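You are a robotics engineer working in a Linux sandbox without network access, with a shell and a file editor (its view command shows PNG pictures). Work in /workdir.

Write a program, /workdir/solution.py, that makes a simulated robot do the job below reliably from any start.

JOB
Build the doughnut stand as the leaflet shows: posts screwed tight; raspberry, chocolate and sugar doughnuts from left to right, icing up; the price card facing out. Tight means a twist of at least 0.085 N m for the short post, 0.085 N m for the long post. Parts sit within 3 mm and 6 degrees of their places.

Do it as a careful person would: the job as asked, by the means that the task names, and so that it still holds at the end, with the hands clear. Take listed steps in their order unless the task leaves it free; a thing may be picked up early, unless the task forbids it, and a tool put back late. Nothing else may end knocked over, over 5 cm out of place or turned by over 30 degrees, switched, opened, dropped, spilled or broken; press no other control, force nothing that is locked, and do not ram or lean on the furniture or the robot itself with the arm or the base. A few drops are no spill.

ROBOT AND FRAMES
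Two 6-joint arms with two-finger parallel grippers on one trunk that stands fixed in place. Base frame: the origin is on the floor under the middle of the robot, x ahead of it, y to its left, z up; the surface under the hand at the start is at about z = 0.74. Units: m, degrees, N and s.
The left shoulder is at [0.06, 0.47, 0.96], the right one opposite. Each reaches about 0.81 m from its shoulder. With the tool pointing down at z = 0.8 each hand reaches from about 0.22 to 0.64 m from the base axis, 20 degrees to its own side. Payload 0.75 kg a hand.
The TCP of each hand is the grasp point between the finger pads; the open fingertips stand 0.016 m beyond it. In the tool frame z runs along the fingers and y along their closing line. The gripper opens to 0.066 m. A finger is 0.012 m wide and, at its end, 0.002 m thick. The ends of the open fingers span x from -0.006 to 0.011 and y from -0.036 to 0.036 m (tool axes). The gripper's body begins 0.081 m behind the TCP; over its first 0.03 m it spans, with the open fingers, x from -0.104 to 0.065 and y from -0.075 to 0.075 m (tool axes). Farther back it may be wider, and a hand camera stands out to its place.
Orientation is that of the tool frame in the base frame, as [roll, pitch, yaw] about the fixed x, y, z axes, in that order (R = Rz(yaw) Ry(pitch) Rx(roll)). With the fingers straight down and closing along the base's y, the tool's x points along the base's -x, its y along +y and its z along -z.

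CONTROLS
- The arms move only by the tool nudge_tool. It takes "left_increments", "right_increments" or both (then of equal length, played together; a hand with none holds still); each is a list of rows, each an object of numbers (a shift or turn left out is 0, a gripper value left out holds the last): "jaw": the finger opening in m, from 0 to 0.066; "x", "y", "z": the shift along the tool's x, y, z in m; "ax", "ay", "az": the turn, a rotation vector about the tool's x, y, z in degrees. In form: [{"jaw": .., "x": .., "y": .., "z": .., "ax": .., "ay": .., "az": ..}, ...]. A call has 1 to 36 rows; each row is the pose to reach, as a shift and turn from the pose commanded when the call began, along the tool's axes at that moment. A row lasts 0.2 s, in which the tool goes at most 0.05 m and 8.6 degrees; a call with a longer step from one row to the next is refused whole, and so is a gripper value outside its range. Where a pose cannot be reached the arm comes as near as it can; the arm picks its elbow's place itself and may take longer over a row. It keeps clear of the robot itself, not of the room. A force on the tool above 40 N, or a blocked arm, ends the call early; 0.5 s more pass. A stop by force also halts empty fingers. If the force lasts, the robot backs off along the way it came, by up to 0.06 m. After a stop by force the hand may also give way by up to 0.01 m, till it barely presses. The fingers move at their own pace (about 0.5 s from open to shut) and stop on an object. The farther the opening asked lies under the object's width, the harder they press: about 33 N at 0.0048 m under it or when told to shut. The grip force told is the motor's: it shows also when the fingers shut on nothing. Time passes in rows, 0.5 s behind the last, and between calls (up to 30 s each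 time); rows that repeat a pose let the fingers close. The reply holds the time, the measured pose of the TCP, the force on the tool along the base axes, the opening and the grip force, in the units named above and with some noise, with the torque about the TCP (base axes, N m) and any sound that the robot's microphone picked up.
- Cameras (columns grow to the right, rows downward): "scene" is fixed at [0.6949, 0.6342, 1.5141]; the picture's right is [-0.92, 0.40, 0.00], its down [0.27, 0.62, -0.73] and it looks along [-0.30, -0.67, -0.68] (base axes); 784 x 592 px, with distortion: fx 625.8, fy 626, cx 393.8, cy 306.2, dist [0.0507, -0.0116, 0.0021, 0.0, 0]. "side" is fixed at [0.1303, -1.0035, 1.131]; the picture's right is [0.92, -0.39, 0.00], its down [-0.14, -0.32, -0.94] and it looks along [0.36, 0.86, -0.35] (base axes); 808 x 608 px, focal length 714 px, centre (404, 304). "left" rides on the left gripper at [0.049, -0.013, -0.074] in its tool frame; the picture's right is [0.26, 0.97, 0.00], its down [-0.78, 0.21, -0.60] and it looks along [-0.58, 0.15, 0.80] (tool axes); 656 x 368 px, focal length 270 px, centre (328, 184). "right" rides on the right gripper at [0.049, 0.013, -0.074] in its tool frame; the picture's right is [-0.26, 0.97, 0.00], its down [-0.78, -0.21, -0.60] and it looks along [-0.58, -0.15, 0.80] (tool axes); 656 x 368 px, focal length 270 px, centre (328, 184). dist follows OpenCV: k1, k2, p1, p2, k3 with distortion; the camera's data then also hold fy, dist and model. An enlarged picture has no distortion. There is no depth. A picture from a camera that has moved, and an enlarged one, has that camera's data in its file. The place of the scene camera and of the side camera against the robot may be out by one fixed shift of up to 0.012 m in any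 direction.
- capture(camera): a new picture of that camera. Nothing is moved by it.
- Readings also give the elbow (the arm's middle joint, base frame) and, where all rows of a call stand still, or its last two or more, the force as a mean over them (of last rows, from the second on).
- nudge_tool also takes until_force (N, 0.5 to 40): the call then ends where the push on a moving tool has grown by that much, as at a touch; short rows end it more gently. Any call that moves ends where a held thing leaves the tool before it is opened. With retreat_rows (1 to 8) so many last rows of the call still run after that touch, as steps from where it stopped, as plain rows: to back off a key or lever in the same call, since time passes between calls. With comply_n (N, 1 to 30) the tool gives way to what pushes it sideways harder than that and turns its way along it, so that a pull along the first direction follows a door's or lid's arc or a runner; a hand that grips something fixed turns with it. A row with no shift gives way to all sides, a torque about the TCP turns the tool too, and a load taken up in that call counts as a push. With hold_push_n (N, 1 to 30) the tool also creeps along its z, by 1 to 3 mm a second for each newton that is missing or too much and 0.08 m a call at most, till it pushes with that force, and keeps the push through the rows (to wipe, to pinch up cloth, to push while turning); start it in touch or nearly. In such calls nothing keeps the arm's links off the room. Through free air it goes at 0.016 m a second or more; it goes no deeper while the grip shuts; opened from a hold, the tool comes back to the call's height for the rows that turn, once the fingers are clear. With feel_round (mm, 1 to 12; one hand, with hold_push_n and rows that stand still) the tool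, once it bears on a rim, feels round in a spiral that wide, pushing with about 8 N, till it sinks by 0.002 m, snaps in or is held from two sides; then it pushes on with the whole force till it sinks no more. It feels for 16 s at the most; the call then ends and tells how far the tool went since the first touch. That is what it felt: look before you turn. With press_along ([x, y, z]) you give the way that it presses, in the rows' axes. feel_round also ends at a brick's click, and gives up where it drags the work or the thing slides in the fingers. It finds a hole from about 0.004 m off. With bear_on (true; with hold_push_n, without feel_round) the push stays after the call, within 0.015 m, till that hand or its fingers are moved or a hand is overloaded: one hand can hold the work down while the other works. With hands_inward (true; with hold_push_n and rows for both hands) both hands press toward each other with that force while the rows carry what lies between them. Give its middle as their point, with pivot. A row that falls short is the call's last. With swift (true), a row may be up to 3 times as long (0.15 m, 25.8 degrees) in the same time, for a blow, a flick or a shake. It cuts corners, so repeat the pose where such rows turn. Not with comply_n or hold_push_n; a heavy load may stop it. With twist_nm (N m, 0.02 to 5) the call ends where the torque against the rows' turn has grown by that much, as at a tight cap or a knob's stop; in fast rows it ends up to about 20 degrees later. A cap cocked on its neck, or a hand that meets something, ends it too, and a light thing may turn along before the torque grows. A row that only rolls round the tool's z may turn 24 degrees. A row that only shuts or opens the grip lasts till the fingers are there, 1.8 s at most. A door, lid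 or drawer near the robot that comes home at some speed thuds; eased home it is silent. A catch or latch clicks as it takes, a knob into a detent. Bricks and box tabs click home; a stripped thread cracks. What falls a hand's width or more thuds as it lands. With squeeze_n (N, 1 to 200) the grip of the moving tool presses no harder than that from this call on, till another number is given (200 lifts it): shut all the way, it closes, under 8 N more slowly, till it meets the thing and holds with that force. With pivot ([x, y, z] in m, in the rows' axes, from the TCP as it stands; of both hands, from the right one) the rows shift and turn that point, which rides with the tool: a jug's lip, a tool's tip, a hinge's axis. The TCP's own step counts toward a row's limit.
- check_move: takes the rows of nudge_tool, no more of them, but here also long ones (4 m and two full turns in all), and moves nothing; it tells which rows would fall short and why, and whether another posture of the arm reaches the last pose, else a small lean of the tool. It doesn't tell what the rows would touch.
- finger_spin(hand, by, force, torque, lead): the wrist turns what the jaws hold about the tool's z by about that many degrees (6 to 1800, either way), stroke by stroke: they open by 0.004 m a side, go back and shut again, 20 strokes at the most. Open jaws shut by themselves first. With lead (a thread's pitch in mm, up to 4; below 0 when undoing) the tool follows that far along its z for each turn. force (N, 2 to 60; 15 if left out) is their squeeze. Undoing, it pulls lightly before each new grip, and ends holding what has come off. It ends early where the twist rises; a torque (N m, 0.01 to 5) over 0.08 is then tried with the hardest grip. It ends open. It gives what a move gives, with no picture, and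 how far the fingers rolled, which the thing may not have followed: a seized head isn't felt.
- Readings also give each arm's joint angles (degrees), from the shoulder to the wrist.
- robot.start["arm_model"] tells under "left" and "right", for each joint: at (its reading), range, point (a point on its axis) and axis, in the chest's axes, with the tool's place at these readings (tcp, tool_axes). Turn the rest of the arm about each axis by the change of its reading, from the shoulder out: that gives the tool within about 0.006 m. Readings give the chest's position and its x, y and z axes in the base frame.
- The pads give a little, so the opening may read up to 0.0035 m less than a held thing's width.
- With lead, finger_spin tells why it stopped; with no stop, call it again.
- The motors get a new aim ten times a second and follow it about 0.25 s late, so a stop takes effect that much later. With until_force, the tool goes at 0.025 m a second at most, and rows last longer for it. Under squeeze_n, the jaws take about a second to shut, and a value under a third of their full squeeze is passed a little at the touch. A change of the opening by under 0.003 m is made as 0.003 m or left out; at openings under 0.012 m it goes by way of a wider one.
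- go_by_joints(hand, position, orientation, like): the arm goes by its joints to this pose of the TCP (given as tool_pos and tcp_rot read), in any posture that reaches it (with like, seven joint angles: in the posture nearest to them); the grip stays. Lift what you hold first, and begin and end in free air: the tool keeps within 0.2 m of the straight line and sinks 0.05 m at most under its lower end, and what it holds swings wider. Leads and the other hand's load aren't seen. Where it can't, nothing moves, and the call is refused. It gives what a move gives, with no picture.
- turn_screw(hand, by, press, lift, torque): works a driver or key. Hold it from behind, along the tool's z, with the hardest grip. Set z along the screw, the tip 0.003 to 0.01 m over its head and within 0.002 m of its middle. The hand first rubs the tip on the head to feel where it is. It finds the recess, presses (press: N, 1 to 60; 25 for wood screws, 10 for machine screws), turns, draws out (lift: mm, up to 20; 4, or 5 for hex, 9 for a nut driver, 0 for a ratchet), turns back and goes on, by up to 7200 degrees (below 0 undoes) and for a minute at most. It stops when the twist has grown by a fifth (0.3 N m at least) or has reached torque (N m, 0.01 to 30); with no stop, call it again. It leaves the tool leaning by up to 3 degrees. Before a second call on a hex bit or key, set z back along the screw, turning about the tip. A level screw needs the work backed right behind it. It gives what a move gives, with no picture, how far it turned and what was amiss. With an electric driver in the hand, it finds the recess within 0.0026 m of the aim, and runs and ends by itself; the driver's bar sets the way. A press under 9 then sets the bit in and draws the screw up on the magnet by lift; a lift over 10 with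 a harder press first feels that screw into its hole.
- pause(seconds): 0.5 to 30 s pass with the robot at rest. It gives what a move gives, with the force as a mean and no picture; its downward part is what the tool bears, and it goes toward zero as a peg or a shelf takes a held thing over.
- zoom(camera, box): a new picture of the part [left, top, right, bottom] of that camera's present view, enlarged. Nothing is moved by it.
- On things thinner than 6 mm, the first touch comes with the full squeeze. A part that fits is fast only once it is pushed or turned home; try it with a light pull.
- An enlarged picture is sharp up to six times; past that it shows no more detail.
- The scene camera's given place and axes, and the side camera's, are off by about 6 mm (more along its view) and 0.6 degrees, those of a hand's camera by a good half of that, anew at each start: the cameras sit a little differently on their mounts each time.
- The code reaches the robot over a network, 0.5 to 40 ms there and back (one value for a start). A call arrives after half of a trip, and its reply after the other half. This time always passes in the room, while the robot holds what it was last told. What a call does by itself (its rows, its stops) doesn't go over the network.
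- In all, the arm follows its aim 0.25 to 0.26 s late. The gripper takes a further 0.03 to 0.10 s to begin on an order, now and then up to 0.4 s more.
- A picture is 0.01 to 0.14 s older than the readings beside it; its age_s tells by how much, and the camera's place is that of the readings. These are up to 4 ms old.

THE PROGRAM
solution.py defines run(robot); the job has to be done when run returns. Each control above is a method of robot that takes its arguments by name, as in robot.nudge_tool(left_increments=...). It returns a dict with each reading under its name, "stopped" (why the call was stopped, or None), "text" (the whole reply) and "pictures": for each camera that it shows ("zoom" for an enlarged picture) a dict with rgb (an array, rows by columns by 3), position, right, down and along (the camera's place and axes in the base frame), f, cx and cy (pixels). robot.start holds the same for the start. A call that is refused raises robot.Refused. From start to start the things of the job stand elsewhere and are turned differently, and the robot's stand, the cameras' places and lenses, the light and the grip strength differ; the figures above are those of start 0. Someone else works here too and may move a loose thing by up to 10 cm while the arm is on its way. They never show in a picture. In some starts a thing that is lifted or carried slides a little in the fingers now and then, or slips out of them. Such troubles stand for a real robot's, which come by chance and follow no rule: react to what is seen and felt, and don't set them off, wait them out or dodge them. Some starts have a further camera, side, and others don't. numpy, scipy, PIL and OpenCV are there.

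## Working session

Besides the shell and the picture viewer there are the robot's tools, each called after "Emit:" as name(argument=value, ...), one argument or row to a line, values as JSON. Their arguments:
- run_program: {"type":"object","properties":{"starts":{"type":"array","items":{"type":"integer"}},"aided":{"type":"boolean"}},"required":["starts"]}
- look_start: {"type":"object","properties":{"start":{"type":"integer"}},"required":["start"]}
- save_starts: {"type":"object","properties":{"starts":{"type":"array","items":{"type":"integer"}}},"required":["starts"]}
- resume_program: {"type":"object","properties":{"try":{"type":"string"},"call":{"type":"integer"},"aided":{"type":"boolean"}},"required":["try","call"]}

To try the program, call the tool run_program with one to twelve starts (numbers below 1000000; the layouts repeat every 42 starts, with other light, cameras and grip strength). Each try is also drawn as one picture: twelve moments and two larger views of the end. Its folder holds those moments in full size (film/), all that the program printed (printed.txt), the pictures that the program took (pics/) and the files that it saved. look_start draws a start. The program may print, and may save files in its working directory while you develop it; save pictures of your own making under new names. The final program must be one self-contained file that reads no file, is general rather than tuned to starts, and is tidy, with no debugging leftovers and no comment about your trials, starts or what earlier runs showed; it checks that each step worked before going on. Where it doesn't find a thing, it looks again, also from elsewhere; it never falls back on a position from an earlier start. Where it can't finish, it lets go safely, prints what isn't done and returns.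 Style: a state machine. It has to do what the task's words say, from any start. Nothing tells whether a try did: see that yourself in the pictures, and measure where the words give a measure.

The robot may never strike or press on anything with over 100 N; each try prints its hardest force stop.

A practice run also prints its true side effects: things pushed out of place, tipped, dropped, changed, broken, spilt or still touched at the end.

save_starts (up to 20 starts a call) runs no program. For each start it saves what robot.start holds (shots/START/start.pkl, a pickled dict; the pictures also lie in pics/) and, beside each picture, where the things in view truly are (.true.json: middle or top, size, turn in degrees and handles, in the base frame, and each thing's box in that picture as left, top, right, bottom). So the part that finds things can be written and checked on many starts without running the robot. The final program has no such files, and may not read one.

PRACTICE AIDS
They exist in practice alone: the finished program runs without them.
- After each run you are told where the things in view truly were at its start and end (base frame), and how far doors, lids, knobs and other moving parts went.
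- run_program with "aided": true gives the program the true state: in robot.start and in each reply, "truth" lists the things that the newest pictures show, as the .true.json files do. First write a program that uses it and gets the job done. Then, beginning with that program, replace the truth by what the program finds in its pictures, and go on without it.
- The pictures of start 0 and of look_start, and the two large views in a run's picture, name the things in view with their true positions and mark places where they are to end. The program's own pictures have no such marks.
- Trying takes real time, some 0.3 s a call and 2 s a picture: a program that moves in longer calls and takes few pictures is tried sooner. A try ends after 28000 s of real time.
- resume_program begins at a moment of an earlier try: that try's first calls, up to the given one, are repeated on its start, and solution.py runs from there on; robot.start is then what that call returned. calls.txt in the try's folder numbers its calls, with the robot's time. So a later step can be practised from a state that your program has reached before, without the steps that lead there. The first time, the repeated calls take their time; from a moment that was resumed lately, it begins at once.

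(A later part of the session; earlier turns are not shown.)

```bash
cd /workdir; cat src/10_head.py src/40_view.py; cat dev/common.py dev/t52.py dev/show.py
```

```text
"""Builds the doughnut stand of the leaflet."""
from enum import Enum, auto

import cv2
import numpy as np
from scipy import ndimage
from scipy.optimize import least_squares
from scipy.spatial.transform import Rotation

# ---------------------------------------------------------------- the parts (m)
TABLE = 0.740
TRAY = TABLE + 0.006
SLAB = np.array([0.270, 0.130, 0.025])
MARBLE = TABLE + 0.028
# Places on the stand: origin in the middle of the marble's top, -y towards the customer.
STUDS = np.array([[-0.085, 0.022, 0.0], [0.0, 0.022, 0.0], [0.085, 0.022, 0.0]])
STUD_HEIGHT = 0.017
SLOT = np.array([0.0, -0.048, 0.0])
BRASS = np.array([0.074, 0.012, 0.011])
DISC_RADIUS, DISC_HEIGHT = 0.029, 0.009
RING_RADIUS, RING_HEIGHT = 0.029, 0.021
POST_RADIUS, FERRULE = 0.007, 0.011
POST_LENGTHS = {"short post": 0.085, "long post": 0.106}
THREAD_START = DISC_HEIGHT + 0.004      # a post's foot over the marble when its thread begins to bite
THREAD_TURNS, THREAD_PITCH = 4.0, 0.001
CARD = np.array([0.060, 0.003, 0.046])
RACK, RACK_HOLES, RACK_FLOOR = np.array([0.180, 0.060, 0.030]), (-0.06, 0.0, 0.06), 0.008
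HOLDER, HOLDER_FLOOR = np.array([0.076, 0.052, 0.012]), 0.012
LEAFLET, LEAFLET_LEAN = np.array([0.43, 0.30]), 0.25
# What goes on each stud, from left to right as the customer sees it.
POSTS = ("short post", "long post", "short post")
FLAVOURS, RING_COUNTS = ("raspberry", "chocolate", "sugar"), (3, 4, 3)
OVERTURNED = "overturned doughnut"      # one that lies icing down, which hides its flavour
PART_COUNTS = {"disc": 3, "short post": 2, "long post": 1, "card": 1, **dict(zip(FLAVOURS, RING_COUNTS))}
UP = np.array([0.0, 0.0, 1.0])


class Setback(Exception):
    """A step did not work out; the state machine looks again and repeats it."""


# ---------------------------------------------------------------- pictures
TABLE_TINT = np.array([-0.16, -0.08])   # log(red / green) and log(blue / green) of the table in white light


def picture_pose(picture):
    u, _, v = np.linalg.svd(np.array([picture["right"], picture["down"], picture["along"]], float).T)
    return pose(picture["position"], u @ v)


def ramp(values, zero, one):
    return np.clip((values - zero) / (one - zero), 0.0, 1.0)


class View:
    """A picture of a hand's camera, with that camera's pose and colour ratings for each pixel."""

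    def __init__(self, picture, arm):
        self.rgb = np.asarray(picture["rgb"])
        self.focal = picture["f"]
        self.centre = np.array([picture["cx"], picture["cy"]]) - 0.5
        self.arm, self.q, self.opening = arm, arm.q.copy(), arm.opening
        self.smooth = cv2.GaussianBlur(self.rgb.astype(np.float32), (0, 0), 0.8)
        self.open = self.beside_fingers()
        self.red, self.blue, self.light = self.balance()

    @property
    def pose(self):
        return self.arm.tool_at(self.q) @ self.arm.mount()

    def project(self, points, camera=None):
        local = apply(inverse(self.pose if camera is None else camera), points)
        return local[..., :2] / np.maximum(local[..., 2:], 1e-3) * self.focal + self.centre

    def sample(self, image, pixels):
        pixels = np.clip(pixels, -1e4, 1e4).astype(np.float32)
        return cv2.remap(image, pixels[..., 0], pixels[..., 1], cv2.INTER_LINEAR)

    def merit(self):
        """How well each pixel shows the table: near, steep and unhidden counts most."""
        rows, columns = np.indices(self.open.shape, np.float32)
        across, down = (columns - self.centre[0]) / self.focal, (rows - self.centre[1]) / self.focal
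        x, y, z, height = self.pose[2]
        steep = np.maximum(-(x * across + y * down + z) / np.sqrt(across ** 2 + down ** 2 + 1), 0.01)
        return (self.open * ramp(steep, 0.35, 0.9) / ((height - TABLE) / steep + 0.1) ** 2).astype(np.float32)

    def beside(self, shapes, camera=None):
        """The pixels that none of these convex shapes covers."""
        mask = np.ones(self.rgb.shape[:2], np.uint8)
        for shape in shapes:
            cv2.fillConvexPoly(mask, cv2.convexHull(np.clip(self.project(shape, camera), -2e4, 2e4).astype(np.int32)), 0)
        return mask

    def beside_fingers(self):
        mask = self.beside([finger_section(near, side, self.opening) + finger_section(far, side, self.opening)
                            for side in (-1, 1) for near, far in zip(FINGER, FINGER[1:])], self.arm.mount())
        margin = int(self.focal * (0.015 if self.arm.errors.any() else 0.06))
        return cv2.erode(mask, np.ones((2 * margin + 1,) * 2, np.uint8)).astype(np.float32)

    def balance(self):
        """The pixels' red and blue tint and their lightness, without the colour cast that the table shows."""
        logs = np.log(self.smooth + 4.0)
        tint = np.stack([logs[..., 0] - logs[..., 1], logs[..., 2] - logs[..., 1]], -1)
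        greenish = ((tint.sum(-1) < -0.13) & (np.abs(tint[..., 0] - tint[..., 1] + 0.05) < 0.33) & (tint[..., 0] < 0.04)
                    & (self.smooth[..., 1] > 60) & (self.open > 0))
        known = self.arm.table_tint
        if greenish.mean() > (0.25 if known is not None else 0.02):
            known = np.r_[np.median(tint[greenish], axis=0), np.median(self.smooth[..., 1][greenish])]
        elif known is None:
            known = np.r_[TABLE_TINT, 130.0]
        self.arm.table_tint = known
        red, blue = np.moveaxis((tint - known[:2] + TABLE_TINT).astype(np.float32), -1, 0)
        return red, blue, self.smooth[..., 1] / np.float32(known[2])

    # ---- ratings from 0 to 1 for each pixel
    @property
    def warmth(self):
        return self.red - self.blue

    @property
    def table(self):
        warmth = self.warmth
        return (ramp(self.red + self.blue, -0.09, -0.15) * ramp(warmth, 0.14, 0.08) * ramp(warmth, -0.38, -0.30)
                * ramp(self.light, 0.25, 0.35))

    @property
    def tray(self):
        return ramp(self.warmth, -0.33, -0.43) * ramp(self.light, 0.15, 0.25)

    @property
    def ground(self):
        return np.maximum(self.table, self.tray)

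    @property
    def white(self):
        return ramp(np.abs(self.red + self.blue), 0.14, 0.09) * ramp(np.abs(self.warmth), 0.2, 0.13) * ramp(self.light, 0.6, 0.8)

    @property
    def plain(self):
        return np.maximum(self.ground, self.white)

    @property
    def warm(self):
        return ramp(self.warmth, 0.10, 0.18) * ramp(self.red, -0.04, 0.01)

    @property
    def brass(self):
        return ramp(self.blue, -0.65, -0.85) * ramp(self.red + 0.4 * self.blue, 0.05, -0.05)

    @property
    def dark(self):
        return ramp(self.light, 0.72, 0.55) * (1 - self.ground) * ramp(self.warmth, 0.25, 0.15)

    @property
    def crimson(self):
        return ramp(self.red, 0.5, 0.8) * ramp(self.blue, -0.15, 0.0) * ramp(self.red + np.log(self.light + 0.01), -0.4, -0.1)


def outline(view, camera, shape, count):
    """Points on the outline of a convex shape, their pixels and the outward normals there."""
    pixels = view.project(shape, camera)
    hull = cv2.convexHull(pixels.astype(np.float32), returnPoints=False)[:, 0]
    after = np.roll(hull, -1)
    edges = pixels[after] - pixels[hull]
    lengths = np.linalg.norm(edges, axis=1) + 1e-9
    ends = np.cumsum(lengths)
    stations = (np.arange(count) + 0.5) / count * ends[-1]
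    index = np.searchsorted(ends, stations)
    part = (1 - (ends[index] - stations) / lengths[index])[:, None]
    points = shape[hull[index]] * (1 - part) + shape[after[index]] * part
    normals = edges[index][:, ::-1] * (1, -1) / lengths[index, None]
    placed = view.project(points, camera)
    outward = np.sign(np.sum(normals * (placed - pixels[hull].mean(0)), axis=1))
    return points, placed, normals * outward[:, None]


def find_edges(view, pixels, normals, reach, inside, outside):
    """Seeks along each normal the step from inside to outside; gives its pixel and whether it is there."""
    band = int(np.clip(view.focal / 45, 6, 14))
    steps = np.arange(-reach - band - 2, reach + band + 2.1, 0.5)
    lines = pixels[:, None] + steps[None, :, None] * normals[:, None]
    within = ndimage.uniform_filter1d(view.sample(inside, lines), band, axis=1)
    without = ndimage.uniform_filter1d(view.sample(outside, lines), band, axis=1)
    shift = band // 2 + 2
    score = np.roll(within, shift, axis=1) * np.roll(without, -shift, axis=1)
    slope = np.linalg.norm(np.gradient(view.sample(view.smooth, lines), axis=1), axis=2)
    slope *= view.sample(view.open, lines) > 0.99
    rating = ramp(score, 0.3, 0.7) * slope * (np.abs(steps) <= reach) * (1 - 0.3 * np.abs(steps) / reach)
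    best = np.clip(rating.argmax(1), 1, len(steps) - 2)
    each = np.arange(len(pixels))
    before, peak, after = (slope[each, best + k] for k in (-1, 0, 1))
    fine = np.clip(0.5 * (before - after) / np.minimum(before - 2 * peak + after, -1e-3), -1, 1)
    return pixels + (steps[best] + 0.5 * fine)[:, None] * normals, rating[each, best] > 1.0


def fit_shape(views, shape, guess, spread, rate, reaches, frame=None, count=120, keep=None):
    """Fits a convex shape's pose to its outlines in the views.

    spread: how far the pose may leave the guess, along and about its own axes (m, degrees).
    rate: gives a view's ratings of the inside and the outside. reaches: search widths (m), wide to narrow.
    frame: gives a view's camera pose in the frame of the fit; the base frame if left out.
    Returns the pose and the share of the outline in view that agrees with it.
    """
    spread, state, support = np.asarray(spread, float), np.zeros(6), 0.0
    cameras = [view.pose if frame is None else frame(view) for view in views]
    ratings = [rate(view) for view in views]
    for reach in reaches:
        placed, found, in_view = guess @ from_twist(state * spread), [], 0
        for view, camera, (inside, outside) in zip(views, cameras, ratings):
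            points, pixels, normals = outline(view, inverse(placed) @ camera, shape, count)
            pixel_size = np.linalg.norm(apply(placed, points.mean(0)) - camera[:3, 3]) / view.focal
            hits, good = find_edges(view, pixels, normals, np.clip(reach / pixel_size, 2, 150), inside, outside)
            wanted = view.sample(view.open, pixels[None])[0] > 0.99
            if keep is not None:
                wanted &= keep(points)
            good &= wanted
            in_view += wanted.sum()
            found.append((view, camera, points[good], hits[good], normals[good] * pixel_size))
        if sum(len(entry[2]) for entry in found) < 10:
            return guess, 0.0
        noise = max(reach / 6, 0.0003)

        def misses(x):
            moved = guess @ from_twist(x * spread)
            return np.concatenate([np.sum((view.project(apply(moved, points), camera) - hits) * scale, axis=1)
                                   for view, camera, points, hits, scale in found])

        def residuals(x):
            scaled = misses(x) / noise
            return np.r_[np.sign(scaled) * np.sqrt(np.log1p(scaled ** 2)), x]

        state = least_squares(residuals, state, method="lm", diff_step=None, max_nfev=120).x
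        support = np.sum(np.abs(misses(state)) < max(reach / 2, 0.0008)) / max(in_view, count / 3)
    return guess @ from_twist(state * spread), support


import glob,pickle,sys,json,os
import numpy as np
np.set_printoptions(precision=2,suppress=True,linewidth=200)
def source(parts=None):
    return ''.join(open(f).read() for f in sorted(glob.glob('/workdir/src/*.py')) if parts is None or int(os.path.basename(f)[:2])<=parts)
def lib(g,parts=None):
    src=source(parts);open('/tmp/sol_lib.py','w').write(src);exec(compile(src,'/tmp/sol_lib.py','exec'),g)
class Stub:
    class Refused(Exception):pass
    def __init__(s,n):s.start=pickle.load(open(f'/workdir/shots/{n}/start.pkl','rb'))
TRUTH=pickle.load(open('/workdir/dev/truth.pkl','rb'))

import cv2
class Run:
    """A logged try: views rebuilt offline."""
    def __init__(s,path,g,own_errors=True):
        s.path=path if '/' in path else f'/workdir/runs/{path}' if os.path.isdir(f'/workdir/runs/{path}') else sorted(glob.glob(f'/workdir/runs/{path}*'))[-1]
        s.log=pickle.load(open(s.path+'/log.pkl','rb'));s.n=int(s.path.split('start')[-1]);s.g=g
        s.robot=Stub(s.n%42 if s.n%42<32 else 0)
        s.entries=[e for e in s.log if e['kind']=='view'];s.notes=[e for e in s.log if e['kind']=='note'];s.calls=[e for e in s.log if e['kind']=='call']
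        s.arms={h:g['Arm'](s.robot,h) for h in('left','right')}
        for h,a in s.arms.items():
            es=[e for e in s.entries if e['hand']==h]
            if es:a.errors=es[-1]['errors'].copy()
    def rgb(s,i):return cv2.imdecode(np.frombuffer(s.entries[i]['png'],np.uint8),1)[...,::-1].copy()
    def view(s,i,then=False):
        e=s.entries[i];a=s.arms[e['hand']] if e['hand'] else None
        if a:
            a.q=e['q'];a.opening=e['opening'];a.table_tint=e['tint']
            if then:a.errors=e['errors'].copy()
        v=s.g['View'](dict(e['meta'],rgb=s.rgb(i)),a);v.index=i;return v
    def tagged(s,tag):return [e['index'] for e in s.entries if e['tag']==tag]
def sheet(ims,out,cols=3,w=520,labels=None):
    res=[]
    for k,im in enumerate(ims):
        im=np.asarray(im)
        if im.ndim==2:im=np.dstack([np.clip(im*255 if im.dtype!=np.uint8 else im,0,255).astype(np.uint8)]*3)
        im=cv2.resize(im[...,::-1].copy(),(w,int(im.shape[0]*w/im.shape[1])),interpolation=cv2.INTER_AREA if im.shape[1]>w else cv2.INTER_CUBIC)
        cv2.putText(im,str(labels[k] if labels else k),(4,14),0,0.5,(0,255,255),1);res.append(im)
    rows=[]
    for i in range(0,len(res),cols):
        r=res[i:i+cols];h=max(x.shape[0] for x in r)
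        rows.append(np.hstack([np.pad(x,((0,h-x.shape[0]),(0,0),(0,0))) for x in r]+[np.zeros((h,w,3),np.uint8)]*(cols-len(r))))
    cv2.imwrite('/workdir/out/'+out,np.vstack(rows))
from common import *
from bench_of import *
lib(globals())
def why(arm,tools,opening,obstacles):
    J=[arm.joints_for(t) for t in tools]
    if any(q is None for q in J):return 'reach'+''.join('x' if q is None else '.' for q in J)
    sp=np.minimum(J-JOINT_LOW-(0,0,6,0,0,0),JOINT_HIGH-J);P=hand_points(opening)
    c=[[clearance(apply(t,P),[o]) for o in obstacles] for t in tools];c=np.array(c);i=np.unravel_index(c.argmin(),c.shape)
    return f"spare {sp.min():.0f}(j{sp.min(0).argmin()}) room {c.min()*1e3:.0f} (t{i[0]} o{i[1]})"
def snap(r,call):return [n for n in r.notes if n['what']=='snap' and n['call']<=call][-1]
if __name__=='__main__':
    r=Run('036_start27',globals());arms,b=bench_of(r,globals(),snap(r,259));t=b.loose('disc')[0];print(t.place,b.leaflet[:3,3],b.rack[:3,3])
    ob=b.obstacles(but=[t],under=t.place)
    for tilt in(38,45,50,55,60):
        for az in(-50,-40,-30,-20,-10,0,10):
            g=t.grip_pose(tool_rotation(az,tilt));print(tilt,az,why(arms[0],[g@pose((0,0,-k)) for k in(0,.02,APPROACH)]+[shifted(g,.04*UP)],.066,ob),end=' | ')
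        print()
    r=Run('036_start24',globals());s=snap(r,860);arms,b=bench_of(r,globals(),s);held=s['held'];print(to_twist(held))
    for x in(0,-.085,.085):
        tg=b.stand.pose@pose(SLOT+(x,0,0));tool=tg@inverse(held);print(x,why(arms[0],[tool,shifted(tool,.02*UP),shifted(tool,.05*UP),shifted(tool,.033*UP),tool@pose((0,0,-.04))],.015,b.obstacles(under=tg[:3,3])),arms[0].backward(tool))
    r=Run('036_start17',globals());r2=Run('036_start29',globals())
    sheet([r.rgb(48),r.rgb(49),r2.rgb(166),r2.rgb(167),r2.rgb(168)],'a.png',3,520)
# show.py run cols width idx|a-b|tag ...
from common import *
lib(globals())
r=Run(sys.argv[1],globals());idx=[]
for a in sys.argv[4:]:
    if a[0].isdigit():
        p=a.split('-');idx+=list(range(int(p[0]),int(p[-1])+1))
    else:idx+=r.tagged(a)
idx=[i for i in idx if i<len(r.entries)]
sheet([r.rgb(i) for i in idx],'a.png',int(sys.argv[2]),int(sys.argv[3]),[f"{i} {r.entries[i]['tag']}" for i in idx])
```

```bash
cd /workdir; cat src/70_skills.py | sed -n 1,330p
```

```text
# ---------------------------------------------------------------- looking, taking and putting
HOVER, CARD_HOVER = 0.035, 0.033
LEAST_SUPPORT = 0.45                    # the share of a part's outline that has to show where it is thought to be
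PECKS = 0.001 * np.array([0.0, 1.4, -1.4, 0.0, 2.8, -2.8, 0.7, -0.7, 4.2, -4.2])
CARD_TRIES = 0.001 * np.array([(0.0, 1.5), (0.0, 2.5), (0.8, 2.0), (-0.8, 2.0), (1.6, 1.5), (-1.6, 1.5), (0.4, 3.0), (-0.4, 3.0)])
TIPPING_TILT, TIPPING_HEIGHT = -55, 0.056
TIGHT, POST_SQUEEZE = 0.085, 30         # N m, N
PROOF_TWISTS = 10 * (TIGHT,) + 3 * (0.07,) + 3 * (0.055,)   # a weak grip slips before the wrist feels the whole twist


class Fitter:
    """The two arms at the bench, and the moves that the job is made of."""

    def __init__(self, robot):
        self.arms = [Arm(robot, "left"), Arm(robot, "right")]
        self.bench = Bench(self.arms)
        self.stand = self.bench.stand
        self.arm = self.arms[0]     # the arm at work; the other one is parked
        self.thing = None           # the part in its hand
        self.held = None            # that part's pose in the tool frame
        self.mishaps = []           # the last places where the hand lost, missed or tipped a part

    # ---- getting about
    def park(self, arm):
        place = np.r_[arm.shoulder[:2] + (0.20, -0.10 * arm.side), 1.05]
        goal = arm.joints_for(pose(place, tool_rotation(-20 * arm.side)))
        if np.abs(goal - arm.q).max() > 6:
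            travel(arm, goal, self.bench.obstacles() + [BLANKET], 0.22)

    def use(self, arm):
        for other in self.arms:
            if other is not arm:
                self.park(other)
        self.arm = arm

    def go(self, tool):
        travel(self.arm, self.arm.joints_for(tool), self.bench.obstacles())

    def back_off(self, way, most):
        """Draws the hand back the given way, as far as the arm can."""
        for distance in np.arange(most, 0.005, -0.01):
            path = self.arm.line_path(self.arm.tool, shifted(self.arm.tool, distance * way), 0.03)
            if path is not None:
                return self.arm.follow(path, learn=False)

    def look_at(self, target, distance, cover=(), **how):
        """A list with the view of the target from this far off, or an empty one if the arm cannot get there."""
        obstacles = self.bench.obstacles() + list(cover)
        goal = viewpoint(self.arm, np.asarray(target), distance, obstacles, **how)
        if goal is None:
            return []
        travel(self.arm, goal, obstacles)
        return [self.arm.look()]

    def look_around(self, target, distance, cover=(), tilt=10):
        """Views of the target from up to three sides."""
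        self.use(nearest_arm(self.arms, target))
        return [view for turn in (-60, 0, 60) for view in self.look_at(target, distance, cover, turn=turn, least_tilt=tilt)]

    # ---- finding things
    def survey(self, shift):
        """Looks the whole table over with both hands, calibrating them the first time."""
        views = []
        for arm in self.arms:
            self.use(arm)
            if arm.jaw < 0.06:
                self.park(arm)
                arm.grip(WIDE_OPEN)
            for x, y in SURVEY_SPOTS:
                views += self.look_at((x + shift[0], -arm.side * y + shift[1], TABLE), 0.38, [BLANKET])
            if arm not in self.stand.tips:
                views += self.calibrate(views)
        atlas, bench = Atlas(views), self.bench
        if bench.holder is not None:
            self.find_base(self.stand.pose, atlas)
        bench.read(atlas)
        if not all(bench.twists):
            for place in [bench.rack[:3, 3]] + [self.stand.place(STUDS[1])] * all(bench.built):
                views += self.look_around(place + 0.06 * UP, 0.24, [BLANKET], tilt=20)
            bench.read_posts(Atlas(views))
        if bench.unchecked is not None:
            self.read_stack(bench.unchecked)
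        for thing in bench.parts():
            doubtful = thing.kind == OVERTURNED or any(flat_distance(thing.place, place) < 0.07 for place in self.mishaps)
            if thing.is_round and (doubtful or not bench.lies_flat(thing)) and not self.study(thing) and doubtful:
                bench.things.remove(thing)
        self.search(views)

    def search(self, views):
        """Seeks the parts that are missing, with a closer look at the base, at where the last mishaps were, and at the posts."""
        missing = [kind for kind in ("disc", *POST_LENGTHS, OVERTURNED) for _ in range(self.bench.missing(kind))]
        for place in [self.stand.pose[:3, 3], *self.mishaps] if missing else ():
            views = views + self.look_around(place, 0.27, [BLANKET], tilt=0)
        for kind in missing:
            for thing in self.bench.seek(kind, views):
                if self.study(thing) and self.bench.adopt(thing):
                    break
        for stud in range(3) if self.bench.missing(OVERTURNED) and all(self.bench.twists) else ():
            self.read_stack(stud)

    def note_mishap(self):
        self.mishaps = self.mishaps[-1:] + [np.r_[apply(self.arm.tool, 0.02 * UP)[:2], TABLE + 0.02]]

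    def study(self, thing):
        """Finds from several sides how a part lies that may lean on something; tells whether it shows clearly."""
        views = self.look_around(thing.middle, 0.2)
        found, support = thing.fit_fallen(views)
        if support < LEAST_SUPPORT:
            return False
        middle = apply(found, thing.height / 2 * UP)
        thing.pose = pose(np.r_[middle[:2], self.bench.floor_at(middle)])
        is_free = lean(found[:3, 2]) < 3.0 or thing.is_round and self.bench.lies_flat(thing)
        if not is_free or abs(middle[2] - thing.middle[2]) > 0.005:
            thing.pose = found
        if thing.is_ring:
            thing.kind = flavour_of(*top_colours(views, found))
        return True

    def calibrate(self, views):
        first = self.stand.pose is None
        guess, score = spot_slab(Atlas(views)) if first else (self.stand.pose, 1.0)
        if score < 0.3:
            raise Setback("the base is not in sight")
        obstacles, views = self.bench.obstacles(), []
        for q in calibration_poses(self.arm, guess, obstacles, 8):
            travel(self.arm, q, obstacles)
            views.append(self.arm.look())
        self.stand.calibrate_on(views, guess, moved=first)
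        return views

    def find_base(self, guess, atlas=None):
        """Measures the base's pose anew, from several sides if need be."""
        if atlas is not None:
            spotted, score = spot_slab(atlas)
            guess = spotted if score > 0.3 else guess
        for distance, turn in ((0.28, 0), (0.34, 70), (0.34, -70), (0.40, 0)):
            for view in self.look_at(guess[:3, 3], distance, [BLANKET], turn=turn):
                found = self.stand.locate(view, guess)
                if found is not None:
                    self.stand.pose = levelled(found, MARBLE)
                    return
        raise Setback("the base is not in sight")

    def see_base(self, view):
        """The base's pose from this view or, if that shows too little of it, from another look and back here."""
        seen, q, known = self.stand.track(view), self.arm.q, self.stand.pose
        if seen is not None:
            return seen
        glance = plan_glance(self.arm, self.bench)
        if glance is not None:
            self.go(glance)
            seen = self.stand.track(self.arm.look())
        if seen is None:
            self.find_base(known)
            seen = self.stand.pose
            if np.max(flat_distance(apply(known, STUDS), apply(seen, STUDS))) > 0.004:
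                raise Setback("the base is not where it was")
        travel(self.arm, q, self.bench.obstacles())
        return seen

    def measure(self, thing, views, rough):
        """Fits a part to the views; gives how far from its last known place it lies."""
        if thing.is_round and self.bench.lies_flat(thing):
            thing.pose = pose(np.r_[thing.place[:2], self.bench.floor_at(thing.place)])
            spread = (0.01, 0.01, 0.0001, 0.01, 0.01, 0.01)
        elif thing.is_round:
            spread = (0.01, 0.01, 0.0005, 1.0, 1.0, 0.01)
        elif thing.kind == "card":
            spread = (0.01, 0.01, 0.001, 3.0, 0.5, 6.0)
        else:
            spread = (0.006, 0.006, 0.0015, 2.0, 2.0, 0.01)
        found, support = thing.fit(views, thing.pose, spread, rough)
        if support < LEAST_SUPPORT:
            raise Setback(f"a {thing.kind} is not where it was")
        moved, thing.pose = flat_distance(found[:3, 3], thing.place), found
        return moved

    def measure_held(self, view):
        """Looks how the part lies in the fingers; gives by how much (degrees) it has swung there."""
        if self.thing.kind == "card":
            return 0.0
        found, support = self.thing.fit_held(view, self.held)
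        if support < 0.5:
            return 0.0
        swing = lean(found[:3, 2] @ self.held[:3, :3])
        self.hold(self.thing, found)
        return swing

    # ---- taking and letting go
    def hold(self, thing, held):
        self.thing, self.held = thing, held
        self.arm.load = None if thing is None else apply(held, thing.hull_points())

    def is_gripping(self, thing):
        return thing.grip_range[0] < self.arm.opening < thing.grip_range[1]

    def pick(self, arm, thing, rotation):
        """Takes a part and lifts it; False if it lay elsewhere than thought, so that the grip needs a new plan."""
        self.use(arm)
        arm.jaw, views, known = thing.open_jaw, [], thing.pose
        if not thing.is_round:
            facing = heading(thing.pose[:3, 1]) if thing.kind == "card" else arm.bearing(thing.place)
            for aside in (0, 50) if thing.kind == "card" else (50,):
                views += self.look_at(apply(thing.pose, 0.7 * thing.height * UP), 0.17, least_tilt=10,
                                      turn=wrap(arm.bearing(thing.place) - facing + aside))
        self.go(thing.grip_pose(rotation) @ pose((0.0, 0.0, -APPROACH)))
        views.append(arm.look())
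        if self.measure(thing, views, rough=True) > 0.008:
            return False
        if thing.kind == "card":
            rotation = rot_z(heading(thing.pose[:3, 0]) - heading(known[:3, 0])) @ rotation
        arm.line(thing.grip_pose(rotation) @ pose((0.0, 0.0, -0.028)))
        self.measure(thing, views[:-1] + [arm.look()], rough=False)
        grip = thing.grip_pose(rotation)
        arm.line(grip @ pose((0.0, 0.0, -0.008)), 0.03)
        arm.line(grip, 0.01)
        arm.settle(grip, level=0.001, tries=3)
        arm.grip(0.0, thing.squeeze, rows=9 if thing.is_ring else 5)
        if not self.is_gripping(thing):
            raise Setback(f"the fingers missed the {thing.kind}")
        self.hold(thing, thing.in_grip(arm.tool))
        self.bench.things.remove(thing)
        arm.line(shifted(arm.tool, (0.025 if thing.is_round else 0.038) * UP), 0.03)
        self.check_hold()
        self.measure_held(arm.look())
        return True

    def check_hold(self):
        if not self.is_gripping(self.thing):
            raise Setback(f"the {self.thing.kind} slipped out of the fingers")

    def let_go(self):
        """Opens the fingers and draws the hand back."""
        self.arm.grip(self.thing.release_jaw, self.thing.squeeze, rows=4)
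        self.hold(None, None)
        self.arm.line(self.arm.tool @ pose((0.0, 0.0, -0.035)))

    def lower(self, entry, depth, point=None, give=0.0033):
        """Lowers the hand from above the entry pose till it is depth under it or held up; gives how far under it got."""
        arm, point = self.arm, self.held[:3, 3] if point is None else point
        arm.line(shifted(entry, 0.008 * UP), 0.03)
        arm.line(shifted(entry, 0.002 * UP), 0.01)
        arm.settle(shifted(entry, 0.002 * UP), point, level=0.0005)
        return self.press(entry, 0.0005, depth, point, 0.0015, give)

    def press(self, entry, start, depth, point, step, give=0.0033):
        for aim in np.r_[np.arange(start, depth, step), depth]:
            self.arm.line(shifted(entry, -aim * UP), 0.012, learn=False)
            sunk = apply(entry, point)[2] - apply(self.arm.tool, point)[2]
            if aim - sunk > give:
                break
        self.check_hold()
        return sunk

    def play(self, tool, point):
        """How far a point of the held part follows when the hand is moved to and fro along its closing line."""
        places = []
        for side in (1, -1, 0):
            self.arm.line(tool @ pose((0.0, 0.003 * side, 0.0)), 0.012, learn=False)
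            places.append(apply(self.arm.tool, point))
        return abs((places[0] - places[1]) @ tool[:3, 1])

    # ---- moving things on the table
    def set_down(self, spot):
        cost, tool = plan_put(self.arm, self.bench, self.thing, self.held, spot, HOVER, on_stand=False, caution=0.3)
        if tool is None:
            raise Setback(f"there is no room to set the {self.thing.kind} down")
        self.go(shifted(tool, HOVER * UP))
        self.check_hold()
        self.arm.line(shifted(tool, 0.008 * UP), 0.03)
        self.press(tool, -0.003, 0.0, self.held[:3, 3], 0.003)
        self.thing.pose = levelled(self.arm.tool @ self.held, spot[2, 3])
        self.thing.moves += 1
        self.bench.things.insert(0, self.thing)
        self.let_go()

    def put_aside(self):
        """Sets the held part down on a free spot, so that it can be taken with a better grip."""
        spots = Spots(self.bench, self.thing, nearest_arm(self.arms, self.stand.pose[:3, 3]))
        spot = spots.best(self.arm, self.held, tries=30)[1]
        if spot is None:
            raise Setback(f"there is no spot for the {self.thing.kind}")
        self.set_down(spot)

    def tip_over(self):
        """Swings a doughnut that was taken at a slant past the upright, and lets it tip on to its other side."""
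        self.held = inverse(pose(TIPPING_HEIGHT * UP, tool_rotation(0, TIPPING_TILT)))
        self.put_aside()
        self.note_mishap()

    def free_hand(self):
        """Sets down whatever the hand still holds: the card on its holder, any other part on a free spot."""
        if self.thing is not None and self.is_gripping(self.thing):
            self.back_off(UP, 0.12)
            if self.thing.kind == "card":
                self.set_down(self.bench.holder @ pose((0.0, 0.0, HOLDER_FLOOR)))
            else:
                self.put_aside()

    def ferry(self, thing, arm, rotation, spot):
        """Moves a part to a spot, having seen that the spot is bare."""
        self.use(arm)
        around = apply(spot, lathe([(radius, 0.005) for radius in (0.01, 0.02, 0.03)], 12))
        for view in self.look_at(spot[:3, 3], 0.25):
            if flat_distance(spot[:3, 3], thing.place) > 0.08 and view.sample(view.ground, view.project(around[None])).mean() < 0.6:
                raise Setback("a spot that seemed free is taken")
        if self.pick(arm, thing, rotation):
            self.set_down(spot)

    def drag(self, arm, grip, shift):
        """Pulls the base along the table by one of its studs."""
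        self.use(arm)
        arm.jaw, before = 0.03, self.stand.pose
        self.go(shifted(grip, 0.05 * UP))
        grip = self.see_base(arm.look()) @ inverse(before) @ grip
        arm.line(shifted(grip, 0.008 * UP), 0.03)
        arm.line(grip, 0.01)
        arm.settle(grip, tries=3)
        arm.grip(0.0, rows=5)
        arm.haul(shift)
        arm.grip(0.0, rows=2)
        made = arm.tool[:3, 3] - grip[:3, 3]
        arm.grip(0.03)
        arm.line(shifted(arm.tool, 0.04 * UP))
        stud = min(STUDS, key=lambda stud: flat_distance(apply(before, stud), grip[:3, 3]))
        centres, turns = dragged(planar(before[:3, 3]), planar(before[:3, 0]), planar(stud), planar(made) / DRAG_STEP / 20)
        self.stand.pose = pose((centres[-1].real, centres[-1].imag, MARBLE), rot_z(np.angle(turns[-1], deg=True)))
        self.find_base(self.stand.pose)
        if np.max(flat_distance(apply(before, STUDS), self.stand.place(STUDS))) < 0.005:
            raise Setback("the base does not follow the pull")
```

```bash
cd /workdir; cat src/70_skills.py | sed -n 330,600p; cat src/80_machine.py
```

```text
            raise Setback("the base does not follow the pull")

    # ---- fitting the parts
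    def plan_seat(self, local, hover):
        return plan_put(self.arm, self.bench, self.thing, self.held, self.stand.pose @ pose(local), hover, caution=0.3)

    def hover_over(self, local, hover):
        """Brings the held part over its place on the stand and looks; gives the part's pose there, as now seen."""
        for _ in range(3):
            tool = self.plan_seat(local, hover)[1]
            if tool is None:
                raise Setback(f"there is no room to fit the {self.thing.kind}")
            seat = inverse(self.stand.pose) @ tool @ self.held
            self.go(shifted(tool, (hover + local[2] - seat[2, 3]) * UP))
            self.check_hold()
            view = self.arm.look()
            if self.measure_held(view) < 2.5:
                break
        return self.see_base(view) @ seat

    def seek_stud(self, entry, depth, caught, give):
        """Lowers the held part on to a stud, wiping to and fro if it is held up; gives how far it sank."""
        point = self.held[:3, 3]
        sunk = self.lower(entry, depth, give=give)
        if sunk < caught:
            self.play(shifted(entry, -(sunk + 0.002) * UP), point)
            sunk = self.press(entry, sunk + 0.002, max(depth, sunk + 0.002), point, 0.0015, give)
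        return sunk

    def fit_disc(self, stud):
        for peck in PECKS:
            seat = self.hover_over(STUDS[stud], STUD_HEIGHT + 0.02)
            entry = shifted(seat, STUD_HEIGHT * UP) @ inverse(self.held) @ pose((peck, 0.0, 0.0))
            if (self.seek_stud(entry, 0.0065, 0.004, 0.0033) > 0.004
                    and self.press(entry, 0.009, STUD_HEIGHT, self.held[:3, 3], 0.003) > 0.013):
                self.bench.built[stud].append("disc")
                self.let_go()
                return
            self.arm.line(shifted(entry, 0.01 * UP), 0.02, learn=False)
        raise Setback("the disc does not go on to its stud")

    def stands_over(self, seat):
        """Whether the held part shows upright and over this place."""
        self.measure_held(self.arm.look())
        part = self.arm.tool @ self.held
        return flat_distance(part[:3, 3], seat[:3, 3]) < 0.0045 and lean(part[:3, 2]) < 6.0

    def stand_post(self, stud):
        """Sets a post on its stud, where the thread begins."""
        for peck in PECKS:
            seat = self.hover_over(STUDS[stud] + THREAD_START * UP, 0.024)
            entry = shifted(seat, (STUD_HEIGHT - THREAD_START) * UP) @ inverse(self.held)
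            entry = shifted(entry, peck * np.cross(entry[:3, 1], UP))
            sunk = self.seek_stud(entry, 0.008, 0.003, 0.0026)
            if (0.0005 < sunk < 0.006 and self.play(shifted(entry, (0.0012 - sunk) * UP), self.held[:3, 3]) < 0.0018
                    and self.stands_over(seat)):
                self.arm.line(shifted(entry, -(sunk + 0.001) * UP), 0.012, learn=False)
                self.bench.built[stud].append(self.thing.kind)
                self.let_go()
                return
            self.arm.line(shifted(entry, 0.01 * UP), 0.02, learn=False)
        raise Setback("the post does not go on to its stud")

    def take_post(self, place):
        """Opens the fingers, turns the wrist all the way back, and grips the post afresh."""
        arm = self.arm
        arm.grip(0.03, rows=4)
        arm.settle(pose(place, tool_rotation(heading(-arm.tool[:3, 0]))), level=0.002, height=0.003, tries=2)
        arm.roll(-150 - arm.side * arm.q[5])
        grip = pose(place, tool_rotation(heading(-arm.tool[:3, 0])))
        arm.settle(grip, level=0.001, height=0.0015, tries=3)
        arm.grip(0.0, POST_SQUEEZE, rows=5)
        if not 0.011 < arm.opening < 0.016:
            raise Setback("the fingers missed the post on its stud")
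        return grip

    def reach_for_post(self, stud):
        """Brings the open fingers round the top of a post that stands on its stud; gives the tool's place."""
        post = Thing(POSTS[stud], self.stand.pose @ pose(STUDS[stud] + THREAD_START * UP))
        self.use(nearest_arm(self.arms, post.place))
        arm, obstacles = self.arm, self.bench.obstacles()
        arm.jaw = post.open_jaw
        grips = [post.grip_pose(tool_rotation(arm.bearing(post.place) + turn)) for turn in range(-140, 141, 20)]
        above = cheapest((awkwardness(arm, [tool], arm.jaw, obstacles) + 6 * unseen_marble(arm, tool, self.stand), tool)
                         for tool in (shifted(grip, 0.03 * UP) for grip in grips))[1]
        if above is None:
            raise Setback("no hand can stand upright over the post")
        self.go(above)
        view = arm.look()
        post.pose = self.see_base(view) @ pose(STUDS[stud] + THREAD_START * UP)
        place = post.grip_pose(above[:3, :3])[:3, 3] - 0.005 * UP
        self.measure(post, [view], rough=True)
        arm.line(pose(place, above[:3, :3]), 0.03)
        return place

    def tighten(self, stud):
        """Runs a post down its thread, twists it till the fingers slip, and measures the twist that it withstands."""
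        place, bench = self.reach_for_post(stud), self.bench
        arm = self.arm
        while bench.turns[stud] < THREAD_TURNS:
            grip = self.take_post(place - bench.turns[stud] * THREAD_PITCH * UP)
            arm.line(shifted(grip, -0.001 * UP), 0.012, learn=False)
            for _ in range(4):
                arm.roll(75)
                bench.turns[stud] += 75 / 360
                if bench.turns[stud] > THREAD_TURNS or flat_distance(arm.tool[:3, 3], place) > 0.004:
                    break
        place = place - THREAD_TURNS * THREAD_PITCH * UP
        for twist in PROOF_TWISTS:
            self.take_post(place)
            if not arm.roll(50, pace=5, twist_nm=twist):
                bench.twists[stud] = twist
                break
        for _ in range(3):
            self.take_post(place)
            arm.roll(35, pace=2.5)
        arm.grip(0.036, rows=4)
        arm.line(pose(place + 0.04 * UP, arm.tool[:3, :3]))
        if not bench.twists[stud]:
            raise Setback("the post does not come tight")

    def ring_seat(self, stud):
        """Where on the stand the next doughnut is to lie, and how far over that it clears the post."""
        height = self.bench.stack_top(stud) - MARBLE
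        return STUDS[stud] + height * UP, DISC_HEIGHT + POST_LENGTHS[POSTS[stud]] - height

    def lay_ring(self, stud, place):
        """Lets the held doughnut go a little over this place, centred as well as the arm can."""
        rotation = self.arm.tool[:3, :3]
        tool = pose(place + 0.003 * UP - rotation @ self.held[:3, 3], rotation)
        self.arm.line(tool, 0.012)
        self.arm.settle(tool, self.held[:3, 3], level=0.0006, height=0.002, tries=6)
        self.check_hold()
        self.bench.built[stud].append(self.thing.kind)
        self.let_go()

    def thread_ring(self, stud):
        local, over = self.ring_seat(stud)
        seat = self.hover_over(local, over + 0.015)
        tool = pose(seat[:3, 3] - self.arm.tool[:3, :3] @ self.held[:3, 3], self.arm.tool[:3, :3])
        entry = shifted(tool, (MARBLE + local[2] + over + 0.004 - seat[2, 3]) * UP)
        self.arm.line(entry, 0.02)
        self.arm.settle(entry, self.held[:3, 3], level=0.001, height=0.002, tries=3)
        self.arm.line(shifted(tool, 0.009 * UP), 0.035)
        self.lay_ring(stud, seat[:3, 3])

    def read_stack(self, stud):
        """Counts the doughnuts on a post from straight above; gives the top one, with its pose on the stand.

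        Where a view is unclear or shows something else than expected, it takes further ones.
        """
        built, readings = self.bench.built[stud], []
        eye, known = self.stand.place(STUDS[stud] + (DISC_HEIGHT + POST_LENGTHS[POSTS[stud]] + 0.105) * UP), len(built) - 2
        expected = known, FLAVOURS[stud] if known else None
        for arm, tool in plan_overhead(self.arms, self.bench, eye, self.arm):
            self.use(arm)
            arm.jaw = WIDE_OPEN
            self.go(tool)
            view = arm.look()
            base = self.see_base(view)
            support, count, ring = top_ring(view, base @ pose(STUDS[stud] + DISC_HEIGHT * UP), range(max(1, known - 1), known + 2))
            if ring is not None:
                ring.pose = levelled(inverse(base) @ ring.pose, DISC_HEIGHT + RING_HEIGHT * (count - 1))
            readings.append((support, (count, ring and ring.kind), ring))
            clear = [seen for support, seen, _ in readings if support > 0.75]
            if expected in clear or len(clear) > len(set(clear)):
                break
        support, seen, ring = max(readings, key=lambda reading: reading[0] + 0.2 * (reading[1] == expected), default=(0.0, None, None))
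        if support < LEAST_SUPPORT:
            raise Setback("the doughnut on the post does not show clearly")
        built[2:] = [FLAVOURS[stud]] * seen[0]
        if seen != expected:
            self.bench.unchecked = stud
        return ring

    def retake_ring(self, stud, ring):
        """Grips the top doughnut of a stack, given its pose on the stand; gives the base's pose as seen from there."""
        built, local = self.bench.built[stud], ring.pose
        ring.pose = self.stand.pose @ local
        built.pop()
        plan = plan_regrip(self.arms, self.bench, ring, self.arm)
        built.append(ring.kind)
        if plan is None:
            return None
        arm, grip = plan
        self.use(arm)
        arm.jaw = WIDE_OPEN
        self.go(grip @ pose((0.0, 0.0, -0.04)))
        base = self.see_base(arm.look())
        grip, ring.pose = shifted(grip, apply(base, local[:3, 3]) - ring.place), base @ local
        arm.line(grip @ pose((0.0, 0.0, -0.008)), 0.03)
        arm.line(grip, 0.01)
        arm.settle(grip, level=0.001, height=0.0015, tries=4)
        arm.grip(0.0, ring.squeeze, rows=9)
        if not self.is_gripping(ring):
            raise Setback("the fingers missed the doughnut on its post")
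        built.pop()
        self.hold(ring, ring.in_grip(arm.tool))
        return base

    def see_card(self):
        """The card as it shows at its slot, or None."""
        card = Thing("card", self.stand.pose @ pose(SLOT))
        self.arm.jaw = WIDE_OPEN
        found, support = card.fit(self.look_around(card.middle, 0.2), card.pose, (0.002, 0.001, 0.005, 8.0, 4.0, 1.0))
        return Thing("card", found) if support > LEAST_SUPPORT else None

    def square_card(self):
        """Presses the card's lower edge on to the marble, which sets it square in the fingers, and sees how it then lies."""
        arm, places = self.arm, [SLOT + (x, 0.003, 0.0) for x in STUDS[::2, 0]]
        place = cheapest((self.plan_seat(place, 0.02)[0], place) for place in places)[1]
        if place is None:
            raise Setback("there is no room to set the card square")
        seat = self.hover_over(place, 0.02)
        self.press(seat @ inverse(self.held), -0.008, 0.008, PAD, 0.003, give=0.0045)
        self.thing.pose = levelled(arm.tool @ self.held, seat[2, 3])
        held = self.thing.in_grip(arm.tool)
        arm.line(shifted(arm.tool, 0.018 * UP), 0.02, learn=False)
        self.hold(self.thing, held @ pose((card_slide(arm.look(), held), 0.0, 0.0)))

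    def insert_card(self):
        """Puts one corner into the slot first, slides it to the slot's end, and then lets the card down level."""
        arm = self.arm
        for aside, beyond in CARD_TRIES:
            self.square_card()
            mouth = shifted(self.hover_over(SLOT, CARD_HOVER), BRASS[2] * UP)
            end = np.sign((arm.shoulder - mouth[:3, 3]) @ mouth[:3, 0])
            corner, middle = np.array([end * CARD[0] / 2, 0.0, 0.0]), self.held[:3, 3]

            def tool(outward, depth, slant):
                card = mouth @ pose(corner + (end * outward, aside, -depth), rot_y(end * slant)) @ pose(-corner)
                return card @ inverse(self.held)

            if self.lower(tool(-0.0025, 0.0, 7.0), 0.005, apply(self.held, corner)) > 0.0025:
                for slant in (7.0, 4.0, 2.0, 0.0):
                    arm.line(tool(beyond, 0.004, slant), 0.01, learn=False)
                sunk = self.press(tool(0.0, 0.0, 0.0), 0.005, 0.007, middle, 0.002)
                if sunk > 0.004 and self.play(tool(0.0, sunk - 0.001, 0.0), middle) < 0.004:
                    if self.press(tool(0.0, 0.0, 0.0), 0.008, BRASS[2] + 0.001, middle, 0.002) > BRASS[2] - 0.0025:
                        self.bench.card_in_slot = True
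                        self.let_go()
                        return
            arm.line(shifted(arm.tool, 0.02 * UP), 0.02, learn=False)
        raise Setback("the card does not go into its slot")


# ---------------------------------------------------------------- the state machine
class State(Enum):
    SURVEY = auto()
    TIDY = auto()
    PLACE_BASE = auto()
    DISCS = auto()
    POSTS = auto()
    DOUGHNUTS = auto()
    CENTRE = auto()
    CARD = auto()
    INSPECT = auto()
    RECOVER = auto()
    DONE = auto()


MOST_STEPS, MOST_SETBACKS = 200, 10
RING_TOLERANCES = (0.0014, 0.0016, 0.0019, 0.0022, np.inf)
SURVEY_SHIFTS = ((0.0, 0.0), (0.04, 0.05), (-0.04, -0.05), (0.04, -0.05), (-0.04, 0.05))


class Job:
    """Each state does one step of the leaflet and gives the state that follows."""

    def __init__(self, robot):
        self.robot, self.fitter = robot, Fitter(robot)
        self.bench, self.stand = self.fitter.bench, self.fitter.stand
        self.surveys = 0
        self.due = None     # the part that was last taken in order to be fitted
        self.states = {State.SURVEY: self.survey, State.TIDY: self.tidy, State.PLACE_BASE: self.place_base,
                       State.DISCS: self.discs, State.POSTS: self.posts, State.DOUGHNUTS: self.doughnuts,
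                       State.CENTRE: self.centre, State.CARD: self.card, State.INSPECT: self.inspect,
                       State.RECOVER: self.recover}

    def work(self):
        state, setbacks = State.SURVEY, 0
        for _ in range(MOST_STEPS):
            try:
                state = self.states[state]()
            except (Setback, self.robot.Refused) as setback:
                print(f"Setback in {state.name}: {setback}")
                state, setbacks = State.RECOVER, setbacks + 1
            if state is State.DONE or setbacks > MOST_SETBACKS:
                break
        self.finish()

    def next_step(self):
        built = self.bench.built
        if self.fitter.thing is None and any(not thing.setbacks for thing in self.bench.strays()):
            return State.TIDY
        if not any(built) and out_of_reach(planar(self.stand.pose[:3, 3]), planar(self.stand.pose[:3, 0]), self.bench) > 0:
            return State.PLACE_BASE
        if not all(built):
            return State.DISCS
        if not all(self.bench.twists):
            return State.POSTS
        if self.bench.unchecked is not None and self.fitter.thing is None:
            return State.CENTRE
        if any(self.bench.wanted(flavour) > 0 for flavour in FLAVOURS):
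            return State.DOUGHNUTS
        return State.INSPECT if self.bench.card_in_slot else State.CARD

    def fetch(self, kind, local, hover):
        """Works towards having a part in the hand that can fit it; tells whether that is now so."""
        fitter, bench = self.fitter, self.bench
        if fitter.thing is not None:
            return True
        things, target = bench.loose(kind), self.stand.pose @ pose(local)
        if not things:
            raise Setback(f"no {kind} is in sight")

        def fitting(caution):
            return cheapest((cost, (arm, thing, rotation)) for arm in fitter.arms for thing in things
                            for cost, rotation in [plan_fitting(arm, bench, thing, target, hover, caution)])

        (cost, choice), receiver, ferry = fitting(1.0), nearest_arm(fitter.arms, target[:3, 3]), None
        if choice is None:
            ferry = plan_detour(fitter.arms, bench, things, receiver)
            if ferry is None and (choice := fitting(0.3)[1]) is None:
                raise Setback(f"no {kind} can be brought to the stand")
        elif things[0].is_round and not choice[1].moves and cost > best_fitting(receiver, bench, things[0], target, hover) + 4.0:
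            ferry = cheapest((cost, (thing, *plan)) for thing in things if not thing.moves
                             for cost, plan in [plan_ferry(fitter.arms, bench, thing, receiver)] if plan)[1]
        if ferry is None:
            self.due = choice[1]
            return fitter.pick(*choice)
        fitter.ferry(*ferry)
        return False

    def survey(self):
        self.surveys += 1
        self.fitter.survey(SURVEY_SHIFTS[(self.surveys - 1) % len(SURVEY_SHIFTS)])
        return self.next_step()

    def tidy(self):
        """Sets a part that has fallen back on the table, the right way up; one that no hand can take is left for later."""
        fitter, thing = self.fitter, next(thing for thing in self.bench.strays() if not thing.setbacks)
        grip = cheapest((cost, (arm, thing, rotation)) for arm in fitter.arms if thing.kind == OVERTURNED
                        for cost, rotation in [plan_pick(arm, self.bench, thing, *fitting_tilts(thing))])[1]
        if grip is not None:
            if fitter.pick(*grip):
                fitter.tip_over()
                return State.SURVEY
        elif ferry := plan_detour(fitter.arms, self.bench, [thing], nearest_arm(fitter.arms, self.stand.pose[:3, 3])):
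            fitter.ferry(*ferry)
        else:
            thing.setbacks += 1
        return self.next_step()

    def place_base(self):
        arm, grip, shift, in_the_way, lane = plan_drag(self.fitter.arms, self.bench)
        if not in_the_way:
            self.fitter.drag(arm, grip, shift)
            return self.next_step()
        thing = in_the_way[0]
        plan = plan_ferry(self.fitter.arms, self.bench, thing, nearest_arm(self.fitter.arms, lane[-1]), lane)[1]
        if plan is None:
            raise Setback(f"a {thing.kind} cannot be taken out of the base's way")
        self.fitter.ferry(thing, *plan)
        return self.next_step()

    def discs(self):
        stud = self.bench.built.index([])
        if self.fetch("disc", STUDS[stud], STUD_HEIGHT + 0.02):
            self.fitter.fit_disc(stud)
        return self.next_step()

    def posts(self):
        stud = next(stud for stud in (1, 0, 2) if not self.bench.twists[stud])
        if len(self.bench.built[stud]) > 1:
            self.fitter.tighten(stud)
        elif self.fetch(POSTS[stud], STUDS[stud] + THREAD_START * UP, 0.024):
            self.fitter.stand_post(stud)
        return self.next_step()

    def doughnuts(self):
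        stud = next(stud for stud in range(3) if self.bench.wanted(FLAVOURS[stud]) > 0)
        local, over = self.fitter.ring_seat(stud)
        if self.fetch(FLAVOURS[stud], local, over + 0.015):
            self.bench.unchecked = stud
            self.fitter.thread_ring(stud)
        return self.next_step()

    def centre(self):
        """Looks at the doughnut that went on last, and shifts it till it lies round its post's middle."""
        fitter, stud = self.fitter, self.bench.unchecked
        for tolerance in RING_TOLERANCES:
            ring = fitter.read_stack(stud)
            if ring is None or ring.kind == FLAVOURS[stud] and flat_distance(ring.place, STUDS[stud]) <= tolerance:
                break
            middle = STUDS[stud] + ring.place[2] * UP
            base = fitter.retake_ring(stud, ring)
            if ring.kind != FLAVOURS[stud]:
                raise Setback(f"a wrong doughnut has got on to the {FLAVOURS[stud]} post")
            if base is None:
                break
            fitter.lay_ring(stud, apply(base, middle))
        self.bench.unchecked = None
        return self.next_step()

    def card(self):
        if self.fetch("card", SLOT, CARD_HOVER):
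            self.fitter.insert_card()
        return self.next_step()

    def inspect(self):
        """Checks that the card sits home and that each stack is still whole and true."""
        fitter, bench = self.fitter, self.bench
        fitter.find_base(self.stand.pose)
        card = fitter.see_card()
        bench.card_in_slot = card is not None and card.place[2] < MARBLE + 0.003 and lean(card.pose[:3, 2]) < 6.0
        if card is None:
            raise Setback("the card does not show in its slot")
        if not bench.card_in_slot:
            bench.things.append(card)
            return self.next_step()
        for stud in range(3):
            ring = fitter.read_stack(stud)
            if bench.unchecked is not None:
                return State.SURVEY
            bench.offsets[stud] = flat_distance(ring.place, STUDS[stud])
        bench.inspected = True
        return State.DONE

    def recover(self):
        fitter, arm = self.fitter, self.fitter.arm
        arm.take_reading(self.robot.pause(seconds=1.0))
        if fitter.thing is not None and fitter.is_gripping(fitter.thing):
            fitter.back_off(UP, 0.12)
            fitter.find_base(self.stand.pose)
            fitter.thing.setbacks += 1
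            if fitter.thing is not self.due or fitter.thing.setbacks % 2 == 0 and fitter.thing.kind != "card":
                fitter.put_aside()
            return self.next_step()
        fitter.note_mishap()
        fitter.hold(None, None)
        arm.grip(max(arm.jaw, arm.opening + 0.012 if arm.opening < 0.05 else WIDE_OPEN))
        fitter.back_off(-arm.tool[:3, 2], 0.04)
        return State.SURVEY

    def finish(self):
        """Sets down what is still held, takes the hands away, and tells what is not done."""
        fitter = self.fitter
        for step in (fitter.free_hand, *(lambda arm=arm: fitter.park(arm) for arm in fitter.arms)):
            try:
                step()
            except (Setback, self.robot.Refused) as setback:
                print(f"Setback at the end: {setback}")
        print("\n".join(f"Not done: {fault}." for fault in self.faults()) or "The doughnut stand is built.")

    def faults(self):
        bench = self.bench
        for stud, flavour in enumerate(FLAVOURS):
            if not bench.built[stud]:
                yield f"the {flavour} place has no disc"
            if not bench.twists[stud]:
                yield f"the {flavour} place has no tight post"
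            elif bench.twists[stud] < TIGHT:
                yield f"the post of the {flavour} place was felt to hold only {bench.twists[stud]} N m"
            if bench.wanted(flavour) > 0:
                yield f"{bench.wanted(flavour)} {flavour} doughnuts are not on their post"
            if bench.offsets[stud] > 0.003:
                yield f"the top {flavour} doughnut lies off its post's middle"
        if not bench.card_in_slot:
            yield "the price card is not in its slot"
        if not bench.inspected:
            yield "the last inspection"


def run(robot):
    Job(robot).work()
```

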